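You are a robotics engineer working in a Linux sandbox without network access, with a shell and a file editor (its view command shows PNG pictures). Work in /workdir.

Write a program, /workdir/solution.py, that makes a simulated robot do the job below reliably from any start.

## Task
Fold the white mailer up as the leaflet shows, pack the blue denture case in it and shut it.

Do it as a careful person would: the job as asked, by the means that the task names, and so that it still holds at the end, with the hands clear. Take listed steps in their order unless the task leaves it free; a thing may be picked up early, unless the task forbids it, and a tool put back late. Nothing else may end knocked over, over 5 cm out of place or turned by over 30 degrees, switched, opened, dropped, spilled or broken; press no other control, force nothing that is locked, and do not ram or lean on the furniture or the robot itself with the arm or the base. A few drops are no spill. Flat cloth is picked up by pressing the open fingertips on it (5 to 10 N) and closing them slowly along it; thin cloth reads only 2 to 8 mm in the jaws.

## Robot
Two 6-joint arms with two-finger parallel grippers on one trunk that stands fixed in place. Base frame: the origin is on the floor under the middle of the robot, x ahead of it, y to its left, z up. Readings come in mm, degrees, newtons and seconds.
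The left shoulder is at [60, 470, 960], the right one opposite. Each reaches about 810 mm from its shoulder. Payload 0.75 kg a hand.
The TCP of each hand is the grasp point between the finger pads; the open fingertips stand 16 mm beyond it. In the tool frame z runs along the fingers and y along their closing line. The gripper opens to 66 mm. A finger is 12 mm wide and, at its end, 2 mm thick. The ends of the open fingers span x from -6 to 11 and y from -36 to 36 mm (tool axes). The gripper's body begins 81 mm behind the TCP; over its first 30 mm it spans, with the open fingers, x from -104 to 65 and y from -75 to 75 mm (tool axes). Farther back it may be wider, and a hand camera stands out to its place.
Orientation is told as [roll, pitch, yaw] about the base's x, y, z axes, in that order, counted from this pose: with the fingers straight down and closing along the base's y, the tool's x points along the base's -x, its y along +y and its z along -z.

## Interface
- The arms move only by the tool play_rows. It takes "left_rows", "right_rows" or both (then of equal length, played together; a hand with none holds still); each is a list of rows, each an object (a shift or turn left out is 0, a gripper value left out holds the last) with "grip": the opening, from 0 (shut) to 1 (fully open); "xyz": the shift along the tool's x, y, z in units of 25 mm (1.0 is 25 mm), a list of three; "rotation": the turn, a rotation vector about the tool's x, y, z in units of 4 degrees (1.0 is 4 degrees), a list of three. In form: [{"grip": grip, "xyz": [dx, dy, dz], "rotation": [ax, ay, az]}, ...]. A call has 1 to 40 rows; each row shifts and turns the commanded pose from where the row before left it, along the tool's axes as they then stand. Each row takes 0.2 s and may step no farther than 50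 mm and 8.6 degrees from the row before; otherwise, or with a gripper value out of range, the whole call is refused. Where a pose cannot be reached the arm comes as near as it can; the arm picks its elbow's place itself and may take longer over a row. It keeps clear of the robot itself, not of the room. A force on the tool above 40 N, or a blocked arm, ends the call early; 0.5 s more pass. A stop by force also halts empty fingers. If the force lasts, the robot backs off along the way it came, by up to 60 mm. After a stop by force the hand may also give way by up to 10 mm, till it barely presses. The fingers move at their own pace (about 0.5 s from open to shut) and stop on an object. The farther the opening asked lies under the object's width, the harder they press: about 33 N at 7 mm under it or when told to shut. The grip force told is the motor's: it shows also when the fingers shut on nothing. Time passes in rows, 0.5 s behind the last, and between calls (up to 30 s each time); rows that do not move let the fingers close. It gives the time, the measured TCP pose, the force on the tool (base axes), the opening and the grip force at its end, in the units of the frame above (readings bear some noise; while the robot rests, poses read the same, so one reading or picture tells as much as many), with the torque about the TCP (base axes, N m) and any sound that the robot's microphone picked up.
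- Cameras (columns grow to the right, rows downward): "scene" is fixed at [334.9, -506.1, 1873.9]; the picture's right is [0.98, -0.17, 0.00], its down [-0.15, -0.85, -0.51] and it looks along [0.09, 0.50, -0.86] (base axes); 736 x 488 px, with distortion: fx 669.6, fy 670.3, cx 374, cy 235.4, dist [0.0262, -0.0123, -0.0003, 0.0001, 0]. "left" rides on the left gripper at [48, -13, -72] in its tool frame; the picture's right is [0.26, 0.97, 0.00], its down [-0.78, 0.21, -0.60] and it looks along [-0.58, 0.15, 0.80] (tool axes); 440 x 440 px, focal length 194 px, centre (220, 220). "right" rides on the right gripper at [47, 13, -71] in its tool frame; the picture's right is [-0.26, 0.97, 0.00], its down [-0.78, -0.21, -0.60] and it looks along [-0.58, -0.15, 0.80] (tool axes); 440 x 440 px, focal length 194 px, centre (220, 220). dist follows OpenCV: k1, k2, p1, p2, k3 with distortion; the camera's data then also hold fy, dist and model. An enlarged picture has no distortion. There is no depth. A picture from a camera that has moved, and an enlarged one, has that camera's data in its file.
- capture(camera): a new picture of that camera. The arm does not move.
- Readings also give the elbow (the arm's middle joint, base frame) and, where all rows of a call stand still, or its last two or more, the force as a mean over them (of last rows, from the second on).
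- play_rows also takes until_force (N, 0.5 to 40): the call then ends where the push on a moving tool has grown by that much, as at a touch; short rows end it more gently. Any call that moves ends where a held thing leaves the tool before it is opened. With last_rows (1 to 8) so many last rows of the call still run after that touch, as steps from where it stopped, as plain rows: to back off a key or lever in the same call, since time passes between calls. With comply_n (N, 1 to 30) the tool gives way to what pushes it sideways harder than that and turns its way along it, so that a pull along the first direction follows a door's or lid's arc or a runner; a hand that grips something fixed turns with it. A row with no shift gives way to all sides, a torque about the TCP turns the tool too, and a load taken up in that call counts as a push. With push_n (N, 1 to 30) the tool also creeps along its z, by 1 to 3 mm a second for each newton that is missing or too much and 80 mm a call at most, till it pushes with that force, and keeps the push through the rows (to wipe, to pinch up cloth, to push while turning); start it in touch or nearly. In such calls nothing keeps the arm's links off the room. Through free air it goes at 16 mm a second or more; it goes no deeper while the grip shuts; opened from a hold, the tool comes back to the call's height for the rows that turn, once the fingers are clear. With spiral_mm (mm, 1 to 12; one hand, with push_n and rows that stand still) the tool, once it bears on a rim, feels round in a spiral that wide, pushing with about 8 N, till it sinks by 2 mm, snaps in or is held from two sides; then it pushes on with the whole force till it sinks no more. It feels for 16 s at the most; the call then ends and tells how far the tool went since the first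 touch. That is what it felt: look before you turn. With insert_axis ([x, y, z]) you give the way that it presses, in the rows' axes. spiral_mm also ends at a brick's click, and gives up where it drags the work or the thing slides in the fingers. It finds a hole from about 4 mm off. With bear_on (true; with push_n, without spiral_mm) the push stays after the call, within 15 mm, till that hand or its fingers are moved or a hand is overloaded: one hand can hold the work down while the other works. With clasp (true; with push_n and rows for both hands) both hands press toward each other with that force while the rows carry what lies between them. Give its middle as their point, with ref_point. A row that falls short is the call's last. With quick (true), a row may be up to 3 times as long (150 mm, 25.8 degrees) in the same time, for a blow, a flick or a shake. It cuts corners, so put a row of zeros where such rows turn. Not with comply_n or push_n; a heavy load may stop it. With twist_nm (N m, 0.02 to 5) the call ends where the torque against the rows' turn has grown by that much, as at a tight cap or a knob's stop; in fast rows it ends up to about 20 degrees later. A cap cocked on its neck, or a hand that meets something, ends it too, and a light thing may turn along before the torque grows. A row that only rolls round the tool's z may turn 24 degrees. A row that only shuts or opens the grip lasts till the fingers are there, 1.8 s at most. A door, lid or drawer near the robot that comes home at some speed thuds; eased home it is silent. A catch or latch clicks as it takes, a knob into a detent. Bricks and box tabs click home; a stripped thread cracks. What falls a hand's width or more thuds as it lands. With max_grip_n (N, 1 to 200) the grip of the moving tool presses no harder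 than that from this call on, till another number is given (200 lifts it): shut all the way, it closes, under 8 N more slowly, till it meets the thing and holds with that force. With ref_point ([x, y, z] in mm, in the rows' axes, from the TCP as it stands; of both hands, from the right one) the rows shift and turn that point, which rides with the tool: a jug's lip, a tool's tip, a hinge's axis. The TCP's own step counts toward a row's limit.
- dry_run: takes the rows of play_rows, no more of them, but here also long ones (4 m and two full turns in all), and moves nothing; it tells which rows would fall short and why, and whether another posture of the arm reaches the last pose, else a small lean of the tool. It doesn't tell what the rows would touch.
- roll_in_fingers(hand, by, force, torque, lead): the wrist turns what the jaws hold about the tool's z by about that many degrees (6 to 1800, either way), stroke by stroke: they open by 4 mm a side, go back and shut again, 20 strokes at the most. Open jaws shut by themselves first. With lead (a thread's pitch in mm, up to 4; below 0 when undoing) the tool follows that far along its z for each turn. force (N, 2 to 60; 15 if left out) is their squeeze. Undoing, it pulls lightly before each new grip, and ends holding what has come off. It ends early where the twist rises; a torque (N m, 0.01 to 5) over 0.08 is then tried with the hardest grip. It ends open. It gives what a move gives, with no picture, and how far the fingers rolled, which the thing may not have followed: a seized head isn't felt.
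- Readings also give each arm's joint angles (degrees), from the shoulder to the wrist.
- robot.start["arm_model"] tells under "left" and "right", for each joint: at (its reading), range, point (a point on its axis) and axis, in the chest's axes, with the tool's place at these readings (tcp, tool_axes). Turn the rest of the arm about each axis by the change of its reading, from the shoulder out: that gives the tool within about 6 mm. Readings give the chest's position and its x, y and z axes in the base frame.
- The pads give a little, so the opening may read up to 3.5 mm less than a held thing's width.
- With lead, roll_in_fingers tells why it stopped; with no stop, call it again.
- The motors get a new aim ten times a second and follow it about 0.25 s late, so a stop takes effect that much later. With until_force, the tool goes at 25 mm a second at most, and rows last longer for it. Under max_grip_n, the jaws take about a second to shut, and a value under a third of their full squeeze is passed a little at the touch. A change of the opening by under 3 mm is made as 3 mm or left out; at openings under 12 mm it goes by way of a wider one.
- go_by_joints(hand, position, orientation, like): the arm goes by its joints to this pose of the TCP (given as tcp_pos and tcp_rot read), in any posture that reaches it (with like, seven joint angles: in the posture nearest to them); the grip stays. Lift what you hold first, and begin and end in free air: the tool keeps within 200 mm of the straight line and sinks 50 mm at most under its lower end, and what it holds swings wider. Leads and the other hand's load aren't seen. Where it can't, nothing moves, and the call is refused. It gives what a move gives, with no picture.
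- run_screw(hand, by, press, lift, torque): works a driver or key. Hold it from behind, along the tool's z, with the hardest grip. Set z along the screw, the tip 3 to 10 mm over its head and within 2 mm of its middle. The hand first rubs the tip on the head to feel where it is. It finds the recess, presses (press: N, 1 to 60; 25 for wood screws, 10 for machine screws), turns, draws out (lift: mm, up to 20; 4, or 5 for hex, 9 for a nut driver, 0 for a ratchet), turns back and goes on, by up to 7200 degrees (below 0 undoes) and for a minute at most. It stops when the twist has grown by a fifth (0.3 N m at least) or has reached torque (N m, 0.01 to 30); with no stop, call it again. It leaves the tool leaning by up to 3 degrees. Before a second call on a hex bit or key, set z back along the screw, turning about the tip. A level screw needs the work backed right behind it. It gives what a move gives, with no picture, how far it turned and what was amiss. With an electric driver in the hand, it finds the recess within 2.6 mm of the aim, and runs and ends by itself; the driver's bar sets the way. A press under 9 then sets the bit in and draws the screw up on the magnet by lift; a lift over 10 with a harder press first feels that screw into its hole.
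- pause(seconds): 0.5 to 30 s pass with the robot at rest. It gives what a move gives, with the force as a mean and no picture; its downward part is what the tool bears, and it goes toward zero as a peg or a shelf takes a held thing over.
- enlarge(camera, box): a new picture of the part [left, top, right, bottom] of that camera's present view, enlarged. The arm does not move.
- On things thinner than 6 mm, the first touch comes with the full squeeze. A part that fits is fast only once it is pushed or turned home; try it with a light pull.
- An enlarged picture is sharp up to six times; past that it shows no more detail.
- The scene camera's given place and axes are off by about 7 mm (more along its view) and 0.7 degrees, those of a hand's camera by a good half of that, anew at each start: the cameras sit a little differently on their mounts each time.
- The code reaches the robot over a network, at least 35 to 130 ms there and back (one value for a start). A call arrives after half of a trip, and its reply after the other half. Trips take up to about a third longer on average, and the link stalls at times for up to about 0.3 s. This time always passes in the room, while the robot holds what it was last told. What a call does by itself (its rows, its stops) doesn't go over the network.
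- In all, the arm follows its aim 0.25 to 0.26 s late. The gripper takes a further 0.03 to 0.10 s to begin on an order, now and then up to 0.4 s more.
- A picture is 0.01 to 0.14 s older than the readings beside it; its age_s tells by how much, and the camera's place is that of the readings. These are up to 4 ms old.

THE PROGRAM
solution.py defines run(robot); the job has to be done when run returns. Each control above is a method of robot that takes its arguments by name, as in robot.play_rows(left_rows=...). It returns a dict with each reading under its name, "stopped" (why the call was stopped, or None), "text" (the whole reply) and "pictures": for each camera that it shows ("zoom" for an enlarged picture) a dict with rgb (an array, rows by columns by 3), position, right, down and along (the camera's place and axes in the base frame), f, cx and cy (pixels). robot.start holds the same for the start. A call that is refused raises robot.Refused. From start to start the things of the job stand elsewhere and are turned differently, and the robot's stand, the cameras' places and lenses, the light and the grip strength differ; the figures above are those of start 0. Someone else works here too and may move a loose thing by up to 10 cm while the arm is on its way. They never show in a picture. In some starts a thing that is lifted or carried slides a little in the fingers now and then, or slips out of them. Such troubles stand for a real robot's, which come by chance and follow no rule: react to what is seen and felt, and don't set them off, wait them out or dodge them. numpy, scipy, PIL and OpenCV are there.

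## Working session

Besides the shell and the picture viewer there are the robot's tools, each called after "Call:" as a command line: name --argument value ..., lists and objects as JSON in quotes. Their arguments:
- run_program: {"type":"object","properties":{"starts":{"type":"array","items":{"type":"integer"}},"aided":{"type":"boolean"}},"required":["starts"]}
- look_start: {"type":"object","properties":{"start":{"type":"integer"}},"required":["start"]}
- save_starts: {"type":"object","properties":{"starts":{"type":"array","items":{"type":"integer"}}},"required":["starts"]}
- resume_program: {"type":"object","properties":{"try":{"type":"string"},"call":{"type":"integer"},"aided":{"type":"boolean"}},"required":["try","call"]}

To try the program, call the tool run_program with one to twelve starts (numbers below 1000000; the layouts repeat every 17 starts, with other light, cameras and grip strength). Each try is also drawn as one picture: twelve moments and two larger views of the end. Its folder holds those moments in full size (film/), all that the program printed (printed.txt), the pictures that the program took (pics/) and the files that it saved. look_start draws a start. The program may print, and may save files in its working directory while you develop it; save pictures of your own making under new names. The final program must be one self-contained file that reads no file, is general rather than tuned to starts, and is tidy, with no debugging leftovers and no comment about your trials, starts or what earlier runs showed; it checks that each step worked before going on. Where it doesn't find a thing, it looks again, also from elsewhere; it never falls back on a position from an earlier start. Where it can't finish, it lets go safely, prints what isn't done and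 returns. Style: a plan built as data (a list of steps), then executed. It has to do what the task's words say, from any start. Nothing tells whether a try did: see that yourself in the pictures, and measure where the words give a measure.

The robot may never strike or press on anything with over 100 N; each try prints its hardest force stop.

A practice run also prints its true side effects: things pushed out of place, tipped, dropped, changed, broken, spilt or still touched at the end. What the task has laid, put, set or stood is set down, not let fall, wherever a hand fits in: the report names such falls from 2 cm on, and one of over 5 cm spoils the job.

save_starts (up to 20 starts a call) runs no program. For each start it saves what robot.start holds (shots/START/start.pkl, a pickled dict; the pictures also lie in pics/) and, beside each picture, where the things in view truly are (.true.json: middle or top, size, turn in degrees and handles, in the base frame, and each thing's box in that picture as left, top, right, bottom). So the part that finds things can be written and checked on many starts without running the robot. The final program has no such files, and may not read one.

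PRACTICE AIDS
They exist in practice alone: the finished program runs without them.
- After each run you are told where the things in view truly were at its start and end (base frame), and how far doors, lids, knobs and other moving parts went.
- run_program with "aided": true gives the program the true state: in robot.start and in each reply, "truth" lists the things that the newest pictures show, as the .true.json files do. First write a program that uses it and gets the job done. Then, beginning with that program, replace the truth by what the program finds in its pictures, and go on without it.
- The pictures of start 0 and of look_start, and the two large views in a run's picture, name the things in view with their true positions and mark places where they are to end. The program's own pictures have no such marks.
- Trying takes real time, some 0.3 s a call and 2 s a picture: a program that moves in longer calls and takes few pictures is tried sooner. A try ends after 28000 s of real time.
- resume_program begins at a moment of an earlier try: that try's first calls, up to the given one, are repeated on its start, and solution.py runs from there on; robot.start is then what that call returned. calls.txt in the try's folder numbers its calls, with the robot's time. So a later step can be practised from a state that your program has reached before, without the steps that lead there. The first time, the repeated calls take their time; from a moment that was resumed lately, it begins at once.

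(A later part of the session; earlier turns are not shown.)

```bash
cd /workdir && ls && wc -l src/*.py dev/*.py && cat mk.sh && cat src/e_ashape.py
```

```text
dev
dump.py
geo.py
mk.sh
pics
rect.py
runs
shots
solution.py
src
start0
   252 src/a_geom.py
   102 src/b_model.py
   220 src/c_arm.py
   246 src/d_eye.py
   176 src/e_ashape.py
   164 src/e_cal.py
   144 src/f_room.py
   177 src/g_job.py
   405 src/h_steps.py
   196 src/i_plan.py
    15 dev/all.py
    54 dev/chk.py
   139 dev/dry.py
    16 dev/edge0.py
   100 dev/har.py
   108 dev/lib0.py
    79 dev/log.py
    32 dev/looks.py
    33 dev/maps.py
    42 dev/mock.py
    15 dev/mont.py
   219 dev/seq.py
    19 dev/sil.py
   909 dev/sol_047.py
     9 dev/t1.py
    13 dev/t10.py
    22 dev/t11.py
    10 dev/t2.py
     7 dev/t20.py
    10 dev/t21.py
    10 dev/t22.py
    13 dev/t23.py
    18 dev/t3.py
     5 dev/t4.py
    12 dev/t5.py
    10 dev/t6.py
    21 dev/t7.py
     6 dev/t8.py
    18 dev/t9.py
    59 dev/v1.py
  4105 total
#!/bin/bash
# mk.sh "python settings" [RUN STEP]
cat src/[a-y]*.py dev/har.py > solution.py
echo "$1" >> solution.py
if [ -n "$2" ]; then python3 - "$2" "$3" <<'P'
import sys,pickle,base64,glob
d=glob.glob('runs/'+sys.argv[1]+'*')[0]; n,b=pickle.load(open(d+'/log.pkl','rb'))['snaps'][int(sys.argv[2])]
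open('solution.py','a').write(f"RESUME=({sys.argv[2]},{base64.b64encode(b)!r})\n"); print('resume',d,'call',n,len(b))
P
fi
python3 -m py_compile solution.py && rm -rf __pycache__


# ---------------------------------------------------------------- the mailer in any state of folding

NAMES = list(PANELS)
PARENT = np.array([NAMES.index(panel[0] or "floor") for panel in PANELS.values()])


def edge_table():
    """Points on the cut edges, and on both faces of each crease: panel, point, outward normal, and face (0 if cut)."""
    panel, points, normals, cut = OUTLINE
    pivots, aways = (np.array([p[k] for p in PANELS.values()], float)[panel] for k in (1, 2))
    hinge = ~cut & (panel > 0) & (np.abs(((points - pivots) * aways).sum(1)) < 0.1)
    rows = [np.c_[panel, points, normals, np.full(len(panel), face)][chosen]
            for face, chosen in ((0, cut), (1, hinge), (-1, hinge))]
    return np.vstack(rows)


def panel_map():
    """For each square millimetre of the flat blank, the panel that it belongs to."""
    cells = np.stack(np.meshgrid(np.arange(-200, 201.0), np.arange(-110, 261.0), indexing="ij"), -1)
    owner = np.full(cells.shape[:2], -1)
    for k, panel in enumerate(PANELS.values()):
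        owner[inside_outline(panel[3], cells.reshape(-1, 2) + 0.01).reshape(owner.shape)] = k
    return owner


EDGES, PANEL_MAP = edge_table(), panel_map()


def moved_by(crease):
    """The numbers of the panels that swing about a crease."""
    return [NAMES.index(crease)] + [k for name in CREASES if PANELS[name][0] == crease for k in moved_by(name)]


def frames_of(box, angles):
    return box @ np.array(list(panel_frames(angles).values()))


def hidden_by_panels(frames, points, eye):
    """For each panel and each point, whether the panel stands between the point and the eye."""
    local = (points - frames[:, None, :3, 3]) @ frames[:, :3, :3]
    ray = (eye - frames[:, None, :3, 3]) @ frames[:, :3, :3] - local
    share = (CARD / 2 - local[..., 2]) / (ray[..., 2] + 1e-9)
    cells = np.clip(local[..., :2] + share[..., None] * ray[..., :2] + (200.5, 110.5), 0, (400, 370)).astype(int)
    return (share > 0.001) & (PANEL_MAP[cells[..., 0], cells[..., 1]] == np.arange(len(frames))[:, None])


class Outlook:
    """The edges of the mailer that a camera would see, were it to stand so."""

    def __init__(self, view, box, angles, edges=EDGES):
        frames, eye = frames_of(box, angles), view.frame[:3, 3]
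        panel, face = edges[:, 0].astype(int), edges[:, 5]
        eyes = ((eye - frames[:, None, :3, 3]) @ frames[:, :3, :3])[:, 0]
        facing, bend = np.sign(eyes[:, 2] - CARD / 2), np.array([angles.get(name, 0.0) for name in NAMES])[panel]
        side = np.where(face == 0, facing[panel], face)
        half = np.radians(bend / 2) * np.abs(face)
        flat = np.c_[edges[:, 1:3] - (side * np.sin(half) * CARD / 2)[:, None] * edges[:, 3:5],
                     CARD / 2 * (1 + side * np.cos(half))]
        self.panel, self.flat = panel, flat
        points = self.points(frames)
        hidden = hidden_by_panels(frames, points, eye)
        hidden[panel, np.arange(len(panel))] = False
        hidden[np.where(face == 0, panel, PARENT[panel]), np.arange(len(panel))] = False
        seen = ~hidden.any(0) & ((face == 0) | (np.abs(bend) > 25) & ((facing[panel] == face) | (facing[PARENT[panel]] == face)))
        self.panel, self.flat, self.cut, points = panel[seen], flat[seen], face[seen] == 0, points[seen]
        axes, normal = frames[self.panel, :3, :3], edges[seen, 3:5]
        outward, through = (axes[..., :2] @ normal[..., None])[..., 0], -CARD * side[seen, None] * axes[..., 2]
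        striped = self.cut & (((eye - points) * outward).sum(1) > 0)
        along = np.cross(axes[..., 2], outward)
        self.pixels, self.normals = edge_normals(view, points, along, outward + striped[:, None] * through)
        self.stripe = striped * ((view.pixels(points + through) - self.pixels) * self.normals).sum(1)
        slant_ = np.linalg.norm(np.cross(along, (eye - points) / np.linalg.norm(eye - points, axis=1, keepdims=True)), axis=1)
        self.weight = slant_ * np.where(self.cut, 1.0, 0.5)

    def points(self, frames):
        return (frames[self.panel, :3, :3] @ self.flat[..., None])[..., 0] + frames[self.panel, :3, 3]


class Likeness:
    """How well a picture of the scene bears out one state of the mailer or another."""

    def __init__(self, view):
        self.view = view
        self.scale = view.focal[0] / 1300.0
        rgb = cv2.GaussianBlur(view.rgb, (0, 0), 0.7)
        white = np.percentile(view.grey, 95)
        light = np.log(rgb + 0.1 * white)
        self.layers = np.dstack([light[..., 2], light[..., 0], cv2.GaussianBlur(light[..., 0] - light[..., 2], (0, 0), 1.0)])
        size = int(5 * self.scale) * 2 + 1
        disc = cv2.getStructuringElement(cv2.MORPH_ELLIPSE, (size, size))
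        dark = (view.grey < 0.27 * white).astype(np.uint8)
        dark = cv2.morphologyEx(cv2.morphologyEx(dark, cv2.MORPH_OPEN, disc), cv2.MORPH_CLOSE, disc, iterations=2)
        self.clear = 1.0 - cv2.dilate(dark, np.ones((3, 3), np.uint8)).astype(np.float32)

    def strengths(self, outlook, offsets):
        """How plainly an edge shows at each of some offsets from each of the outlook's points, and their weights."""
        def across(shift):
            return sample(self.layers, outlook.pixels[:, None] + (offsets + shift)[..., None] * outlook.normals[:, None])

        step, middle = across(-1.0) - across(1.0), outlook.stripe[:, None] / 2
        striped = outlook.stripe[:, None] > 1.2
        brown = across(middle)[..., 2] - (across(-2.5)[..., 2] + across(2 * middle + 2.5)[..., 2]) / 2
        plain = np.where(outlook.cut[:, None], np.maximum(step[..., 1], -0.6 * step[..., 1]), np.abs(step[..., 1])) / 0.08
        strength = np.where(striped, 0.5 * np.clip(step[..., 0] / 0.2, 0, 3) + 0.6 * np.clip(brown / 0.06, 0, 2), plain)
        inside = outlook.pixels - 2 * outlook.normals
        return strength, outlook.weight * self.view.shows(outlook.pixels) * sample(self.clear, inside), striped[:, 0]

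    def score(self, box, angles, slack=1.0, edges=EDGES):
        """The length of edge that shows where it should, less what is missing; and the whole length in view."""
        offsets = np.arange(-2 * slack, 2 * slack + 0.1, 1.0)
        strength, weight, striped = self.strengths(Outlook(self.view, box, angles, edges), offsets)
        found = (np.minimum(strength, 1.0) * np.exp(-0.5 * (offsets / (1.5 * slack)) ** 2)).max(1)
        weight = weight * (1 + striped)
        return weight @ (found - 0.4), weight.sum()

    def refine(self, box, angles, spread, reaches):
        """Fits the mailer's place and creases to the edges near by; spread tells how sure each is beforehand."""
        def state(x):
            return slid(box, x[:3]), {name: angles[name] + change for name, change in zip(CREASES, x[3:])}

        x = np.zeros(len(spread))
        for reach in reaches:
            outlook, offsets = Outlook(self.view, *state(x)), np.arange(-reach - 1, reach + 1.01, 0.5)
            strength, weight, _ = self.strengths(outlook, offsets)
            shift, height = nearest_peak(strength, offsets, 1.0, reach)
            goal = (outlook.pixels * outlook.normals).sum(1) + shift
            x, _ = fit_lines(lambda p: (self.view.pixels(outlook.points(frames_of(*state(p)))) * outlook.normals).sum(1) - goal,
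                             x, spread, weight * np.clip(height, 0, 1) * (height > 0.3), max(0.7, reach / 4))
        return state(x)

    def places(self, box, angles, far, turned, step):
        """The likeliest places of the mailer within some distance and turn, by the run of the picture's lines."""
        down, right = np.gradient(cv2.GaussianBlur(self.layers[..., 0], (0, 0), 1.2))
        lines = (right + 1j * down) ** 2 / (right ** 2 + down ** 2 + 0.0004) * self.clear
        lines = cv2.GaussianBlur(np.dstack([lines.real, lines.imag]).astype(np.float32), (0, 0), 0.5 * step * self.scale)
        shifts = np.stack(np.meshgrid(*[np.arange(-far, far + 0.1, step)] * 2), -1).reshape(-1, 2)
        found = []
        for yaw in np.arange(-turned, turned + 0.1, 0.6 * step):
            at = slid(box, (0, 0, yaw))
            outlook = Outlook(self.view, at, angles, EDGES[::4])
            points, run = outlook.points(frames_of(at, angles)), (outlook.normals @ (1, 1j)) ** 2
            moves = np.array([self.view.pixels(points + way) - outlook.pixels for way in box[:3, :2].T])
            seen = sample(lines, outlook.pixels + np.tensordot(shifts, moves, 1))
            score = (seen[..., 0] * run.real + seen[..., 1] * run.imag) @ outlook.weight
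            found += [(score[k], *shifts[k], yaw) for k in np.argsort(-score)[:12]]
        chosen = []
        for _, *x in sorted(found, reverse=True):
            if all(np.abs(np.subtract(x, other)).max() > 1.5 * step for other in chosen):
                chosen.append(x)
        return [slid(box, x) for x in chosen[:4]]

    def scan(self, box, angles, name, wide):
        """The likeliest angle of one crease; the narrow top of a side wall bends along with the inner wall."""
        names = [name.replace("inner", "top"), name] if name.endswith("inner") else [name]
        step = {"back": 1.5, "lid": 1.5}.get(name, 3.0) / len(names)
        changes = np.arange(-30.0, 125.0, step) - angles[name] if wide else np.arange(-5, 6) * step
        options = [{**angles, **{n: angles[n] + change for n in names}} for change in changes]
        edges = EDGES[np.isin(EDGES[:, 0], moved_by(names[0]))][::2]
        scores = [self.score(box, option, 1.5, edges)[0] for option in options]
        return options[np.argmax(scores - (0.02 if wide else 0.2) * np.abs(changes))]

    def fit(self, box, angles, creases, far=12.0, turned=6.0, step=2.5):
        """The state that fits best, with some creases sought over their whole range; and the share of it that shows."""
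        spread, fits = np.r_[4.0, 4.0, 2.0, [3.0] * len(CREASES)], []
        for at in self.places(box, angles, far, turned, step):
            fits.append(self.refine(at, angles, spread, (4, 2)))
        box, angles = max(fits, key=lambda fit: self.score(*fit)[0])
        for _ in range(2):
            for name in CREASES:
                if not name.endswith("top"):
                    angles = self.scan(box, angles, name, name in creases)
            box, angles = self.refine(box, angles, spread, (3, 2, 2))
        score, length = self.score(box, angles)
        return box, angles, score / (length + 60)
```

```bash
cd /workdir && cat src/a_geom.py src/b_model.py
```

```text
from dataclasses import dataclass, field, replace

import cv2
import numpy as np
from scipy.optimize import least_squares
from scipy.spatial.transform import Rotation

HANDS = ("left", "right")
UP = np.array([0.0, 0.0, 1.0])


# ---------------------------------------------------------------- frames

def unit(v):
    v = np.asarray(v, float)
    return v / np.linalg.norm(v)


def limited(v, most):
    return v * min(1.0, most / (np.linalg.norm(v) + 1e-9))


def wrap(degrees):
    return (np.asarray(degrees) + 180.0) % 360.0 - 180.0


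def cross(a, b):
    return np.array([a[1] * b[2] - a[2] * b[1], a[2] * b[0] - a[0] * b[2], a[0] * b[1] - a[1] * b[0]])


def turn(axis, degrees):
    """Rotation matrix about a unit axis."""
    x, y, z = axis
    k = np.array([[0, -z, y], [z, 0, -x], [-y, x, 0]], float)
    a = np.radians(degrees)
    return np.eye(3) + np.sin(a) * k + (1 - np.cos(a)) * k @ k


def turn_y(degrees):
    c, s = np.cos(np.radians(degrees)), np.sin(np.radians(degrees))
    return np.array([[c, 0, s], [0, 1, 0], [-s, 0, c]])


def turn_z(degrees):
    c, s = np.cos(np.radians(degrees)), np.sin(np.radians(degrees))
    return np.array([[c, -s, 0], [s, c, 0], [0, 0, 1]])


def bearing(v):
    return np.degrees(np.arctan2(v[1], v[0]))


def pose(rotation=np.eye(3), position=(0, 0, 0)):
    t = np.eye(4)
    t[:3, :3], t[:3, 3] = rotation, position
    return t


def level(x, y, height, yaw):
    return pose(turn_z(yaw), (x, y, height))


def slid(frame, x):
    """A level frame, shifted along its own x and y and turned about its z."""
    return frame @ level(x[0], x[1], 0.0, x[2])


def inverse(t):
    return pose(t[:3, :3].T, -t[:3, :3].T @ t[:3, 3])


def place(t, points):
    return np.asarray(points, float) @ t[:3, :3].T + t[:3, 3]


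def rotation_vector(matrix):
    return np.degrees(cv2.Rodrigues(np.ascontiguousarray(matrix))[0].ravel())


def from_rotation_vector(degrees):
    return cv2.Rodrigues(np.radians(np.asarray(degrees, float)))[0]


def aim(along, closing):
    """Tool axes with the fingers along one direction and closing as nearly as can be along another."""
    z = unit(along)
    y = unit(np.asarray(closing, float) - z * (z @ closing))
    return np.stack([cross(y, z), y, z], 1)


def slant(heading, lean):
    """Direction that leans from straight down toward a heading."""
    h, a = np.radians([heading, lean])
    return np.array([np.cos(h) * np.sin(a), np.sin(h) * np.sin(a), -np.cos(a)])


def attitude(heading, lean, roll):
    """Tool axes: fingers leaning from straight down toward a heading; at no roll they close across it."""
    return turn_z(heading) @ turn_y(180 - lean) @ turn_z(roll)


def blend(a, b, share):
    step = rotation_vector(a[:3, :3].T @ b[:3, :3])
    return pose(a[:3, :3] @ from_rotation_vector(step * share), a[:3, 3] + (b[:3, 3] - a[:3, 3]) * share)


def gap(a, b):
    """Distance and angle between two poses."""
    return np.linalg.norm(a[:3, 3] - b[:3, 3]), np.linalg.norm(rotation_vector(a[:3, :3].T @ b[:3, :3]))


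TOOL_DOWN = np.diag([-1.0, 1.0, -1.0])


def read_pose(reply, hand):
    angles = Rotation.from_euler("xyz", reply[hand + "_tcp_rot"], degrees=True)
    return pose(angles.as_matrix() @ TOOL_DOWN, reply[hand + "_tcp_pos"])


def told_angles(t):
    return Rotation.from_matrix(t[:3, :3] @ TOOL_DOWN).as_euler("xyz", degrees=True)


# ---------------------------------------------------------------- the arms' kinematics

SHOULDER = {"left": np.array([60.0, 470.0, 960.0]), "right": np.array([60.0, -470.0, 960.0])}
UPPER_ARM = np.array([59.5, 0.0, 300.0])
FOREARM = 300.0
WRIST_TO_TCP = 200.0
JOINT_LOW = np.array([-175.0, -104.0, 2.0, -175.0, -105.0, -175.0])
JOINT_HIGH = np.array([175.0, 70.0, 178.0, 175.0, 126.0, 175.0])


def chain(hand, q):
    """Tool pose, and a point and an axis for each joint."""
    base = turn_z(q[0])
    shoulder = SHOULDER[hand]
    elbow = shoulder + base @ turn_y(q[1]) @ UPPER_ARM
    fore = base @ turn_y(q[1] + q[2])
    wrist = elbow + FOREARM * fore[:, 2]
    rolled = fore @ turn_z(q[3])
    tool = rolled @ turn_y(q[4]) @ turn_z(q[5])
    points = np.array([shoulder, shoulder, elbow, wrist, wrist, wrist])
    axes = np.array([UP, base[:, 1], base[:, 1], fore[:, 2], rolled[:, 1], tool[:, 2]])
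    return pose(tool, wrist + WRIST_TO_TCP * tool[:, 2]), points, axes


def forward(hand, q):
    return chain(hand, q)[0]


def postures(hand, t):
    """The two wrist postures that give a tool pose; none where the arm is too short."""
    w = t[:3, 3] - WRIST_TO_TCP * t[:3, 2] - SHOULDER[hand]
    out, upper = np.hypot(w[0], w[1]), np.linalg.norm(UPPER_ARM)
    bend = (w @ w - upper ** 2 - FOREARM ** 2) / (2 * upper * FOREARM)
    if abs(bend) >= 1:
        return []
    bend, offset = np.arccos(bend), np.arctan2(UPPER_ARM[0], UPPER_ARM[2])
    lift = np.arctan2(out, w[2]) - np.arctan2(FOREARM * np.sin(bend), upper + FOREARM * np.cos(bend))
    arm = np.degrees([np.arctan2(w[1], w[0]), lift - offset, bend + offset])
    m = (turn_z(arm[0]) @ turn_y(arm[1] + arm[2])).T @ t[:3, :3]
    a, b, c = np.degrees([np.arctan2(m[1, 2], m[0, 2]), np.arccos(np.clip(m[2, 2], -1, 1)),
                          np.arctan2(m[2, 1], -m[2, 0])])
    return [np.r_[arm, a, b, c], np.r_[arm, wrap(a + 180), -b, wrap(c + 180)]]


def nearest_posture(hand, t, near):
    options = [near + wrap(q - near) for q in postures(hand, t)]
    return min(options, key=lambda q: np.abs(q - near).sum()) if options else None


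def gravity_torques(hand, q):
    tool, points, axes = chain(hand, q)
    shoulder, elbow, wrist = points[0], points[2], points[3]
    masses = ((0.8, shoulder + 0.68 * (elbow - shoulder), 2), (0.74, elbow + 0.62 * (wrist - elbow), 3),
              (0.85, wrist + 80 * tool[:3, 2], 5))
    total = np.zeros(6)
    for mass, centre, joints in masses:
        lever = (centre - points[:joints]) / 1000.0
        total[:joints] += 9.81 * mass * (axes[:joints, 1] * lever[:, 0] - axes[:joints, 0] * lever[:, 1])
    return total


# ---------------------------------------------------------------- the fingers

TIP = np.array([3.5, 0.0, 16.0])


def fingertip(finger, opening):
    """The inner edge of a fingertip; finger is +1 or -1 along the tool's y, or 0 for the middle between both."""
    return TIP + (0.0, finger * opening / 2, 0.0)


def finger_edges(finger, opening, depths=np.arange(0.0, 68.0, 1.0)):
    """Points along the four long edges of one finger, or of both."""
    lows, highs = -2.0 - 0.397 * depths, 9.5 + 0.287 * depths
    inner, outer = opening / 2 + 0.096 * depths, opening / 2 + np.minimum(2.0 + 0.445 * depths, 25.0)
    return np.vstack([np.stack([x, s * y, TIP[2] - depths], 1)
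                      for s in ([finger] if finger else [-1, 1]) for x in (lows, highs) for y in (inner, outer)])


HAND_BOXES = np.array([[(-19, 19), (-75, 75), (-102, -74)], [(-116, 12), (-28, 28), (-137, -93)],
                       [(19, 65), (-38, 38), (-100, -70)], [(-29, 29), (-29, 29), (-225, -134)],
                       [(-22, 24), (-50, 50), (-74, -25)]], float)
HAND_BODY = np.vstack([np.stack(np.meshgrid(*(np.linspace(*span, 3) for span in box)), -1).reshape(-1, 3)
                       for box in HAND_BOXES[:4]])
PLATE_X, PLATE_Z = 185.0, 833.0
ARM_RADIUS = 32.0


def hand_gap(tool, points):
    """The distance between the hand's body and the nearest of some points."""
    local = place(inverse(tool), points)[:, None]
    return np.linalg.norm(np.maximum(np.maximum(HAND_BOXES[..., 0] - local, local - HAND_BOXES[..., 1]), 0), axis=2).min()


def arm_points(hand, q):
    """Points of the hand's body, and points along the middle of the links."""
    tool, joints, _ = chain(hand, q)
    return place(tool, HAND_BODY), np.vstack([np.linspace(joints[3], joints[2], 8), np.linspace(joints[2], joints[0], 6)])


def room(hand, q, height):
    """The least room that a posture leaves to its limits (degrees), to the bench and to the trunk's plate (mm)."""
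    body, links = arm_points(hand, q)

    def off_plate(points):
        return np.maximum(points[:, 0] - PLATE_X, points[:, 2] - PLATE_Z).min()

    return min((q - JOINT_LOW).min(), (JOINT_HIGH - q).min(), q[2] - 15.0, q[4] - 6.0, 135.0 - abs(q[3]),
               body[:, 2].min() - height, off_plate(body) - 5.0, off_plate(links[:10]) - ARM_RADIUS - 5.0)


def within_reach(hand, tool, point):
    """The tool pose itself or, where the arm is too short for it, the same leant a little about its working point."""
    pivot = place(tool, point)
    axis = unit(cross(tool[:3, 2], pivot - SHOULDER[hand]))
    for degrees in np.arange(0.0, 16.0, 0.5):
        r = turn(axis, degrees)
        leant = pose(r, pivot - r @ pivot) @ tool
        if any(q[1] < JOINT_HIGH[1] - 4.5 and q[2] > 20 for q in postures(hand, leant)):
            return leant
    return tool


def easy_posture(hand, tool, margin=4.0):
    """The posture with the wrist bent forward, if the tool pose can be reached so."""
    options = postures(hand, tool)
    if options and (options[0] > JOINT_LOW + margin).all() and (options[0] < JOINT_HIGH - margin).all():
        return options[0]
    return None


# ---------------------------------------------------------------- the mailer
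# Mailer frame: origin on the bench under the middle of the floor panel, x toward the right wall,
# y toward the lid, z up. Outlines run anticlockwise on the flat blank.

CARD = 2.9
FLOOR_X, FLOOR_Y, WALL = 78.2, 51.5, 53.0
EAR_X, WING_X, LID_Y, TUCK_Y = 75.0, 67.0, 104.5, 204.0
TOP_X, INNER_X, INNER_END = 131.3, 138.2, 189.1


def mirrored(points, sx=1, sy=1):
    points = np.array(points, float) * (sx, sy)
    return points if sx * sy > 0 else points[::-1]


def both_halves(right_half):
    return np.vstack([mirrored(right_half), mirrored(right_half, -1)])


def mailer_panels():
    """name: (parent, point on the crease, direction away from the crease, outline)."""
    notch = [(11.0 * np.sin(a), -104.4 + 11.0 * np.cos(a)) for a in np.radians([15, 45, 70, 90])]
    corner = [(41 + 22.0 * np.cos(a), 227.6 + 22.0 * np.sin(a)) for a in np.radians([0, 22, 45, 68, 90])]
    ear = [(EAR_X, 54.9), (118.4, 54.9), (122.5, 58.9), (122.5, 86.6), (97.3, 100.9), (EAR_X, 102.4)]
    wing = [(WING_X, 107.1), (76, 108.4), (84.2, 112.9), (93.9, 122.3), (103.4, 134.9), (111.2, 149.3),
            (111.2, 181.0), (WING_X, 197.1)]
    panels = {
        "floor": (None, (0, 0), (1, 0), both_halves([(FLOOR_X, -FLOOR_Y), (FLOOR_X, FLOOR_Y)])),
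        "front": ("floor", (0, -FLOOR_Y), (0, -1), both_halves(notch + [(75.5, -104.4), (75.5, -FLOOR_Y)])),
        "back": ("floor", (0, FLOOR_Y), (0, 1), both_halves([(75.5, FLOOR_Y), (75.5, LID_Y)])),
        "lid": ("back", (0, LID_Y), (0, 1), both_halves([(68.3, LID_Y), (68.3, TUCK_Y)])),
        "tuck": ("lid", (0, TUCK_Y), (0, 1), both_halves([(63.0, TUCK_Y)] + corner)),
    }
    for side, s in (("left", -1), ("right", 1)):
        outer = [(FLOOR_X, -52.9), (131.9, -52.9), (131.9, 52.9), (FLOOR_X, 52.9)]
        top = [(TOP_X, -48.9), (INNER_X, -48.7), (INNER_X, 48.7), (TOP_X, 48.9)]
        inner = [(INNER_X, -48.7), (INNER_END, -45.9), (INNER_END, 45.9), (INNER_X, 48.7)]
        panels[side + " outer"] = ("floor", (s * FLOOR_X, 0), (s, 0), mirrored(outer, s))
        panels[side + " top"] = (side + " outer", (s * TOP_X, 0), (s, 0), mirrored(top, s))
        panels[side + " inner"] = (side + " top", (s * INNER_X, 0), (s, 0), mirrored(inner, s))
        panels[side + " front ear"] = ("front", (s * EAR_X, 0), (s, 0), mirrored(ear, s, -1))
        panels[side + " back ear"] = ("back", (s * EAR_X, 0), (s, 0), mirrored(ear, s))
        panels[side + " wing"] = ("lid", (s * WING_X, 0), (s, 0), mirrored(wing, s))
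    return panels


PANELS = mailer_panels()
CREASES = tuple(name for name in PANELS if name != "floor")
SLOTS = [mirrored([(69.6, -11), (69.6, 11), (74.1, 11), (74.1, -11)], s) for s in (-1, 1)]


def panel_frames(angles):
    """For each panel the map from flat-blank coordinates into the mailer frame."""
    frames = {}
    for name, (parent, point, away, _) in PANELS.items():
        if parent is None:
            frames[name] = np.eye(4)
            continue
        r = turn((away[1], -away[0], 0), angles.get(name, 0.0))
        pivot = np.array([point[0], point[1], CARD / 2])
        frames[name] = frames[parent] @ pose(r, pivot - r @ pivot)
    return frames


def inside_outline(outline, points):
    a, b = outline[:, None], np.roll(outline, -1, 0)[:, None]
    x, y = points[None, :, 0], points[None, :, 1]
    spans = (a[..., 1] > y) != (b[..., 1] > y)
    at = a[..., 0] + (y - a[..., 1]) * (b[..., 0] - a[..., 0]) / (b[..., 1] - a[..., 1] + 1e-9)
    return (spans & (x < at)).sum(0) % 2 == 1


def on_blank(points):
    return np.any([inside_outline(p[3], points) for p in PANELS.values()], 0)


def outline_samples(spacing=5.0):
    """Points along every panel's outline: panel index, point, outward normal, and whether the edge is a cut one."""
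    rows = []
    loops = [(i, p[3]) for i, p in enumerate(PANELS.values())] + [(0, slot) for slot in SLOTS]
    for index, loop in loops:
        for a, b in zip(loop, np.roll(loop, -1, 0)):
            length = np.linalg.norm(b - a)
            count = max(1, int(length / spacing))
            normal = np.array([b[1] - a[1], a[0] - b[0]]) / length
            rows += [(index, *(a + (b - a) * (k + 0.5) / count), *normal) for k in range(count)]
    rows = np.array(rows)
    panel, points, normals = rows[:, 0].astype(int), rows[:, 1:3], rows[:, 3:5]
    beyond = points + 0.8 * normals
    in_slot = np.any([inside_outline(slot, beyond) for slot in SLOTS], 0)
    return panel, points, normals, ~on_blank(beyond) | in_slot


OUTLINE = outline_samples(3.0)


def box_points(box, angles):
    """Points on the edges of all panels of the mailer as it stands."""
    frames, flat = list(panel_frames(angles).values()), np.c_[OUTLINE[1], np.full(len(OUTLINE[1]), CARD / 2)]
    return np.vstack([place(box @ frame, flat[OUTLINE[0] == k][::3]) for k, frame in enumerate(frames)])
```

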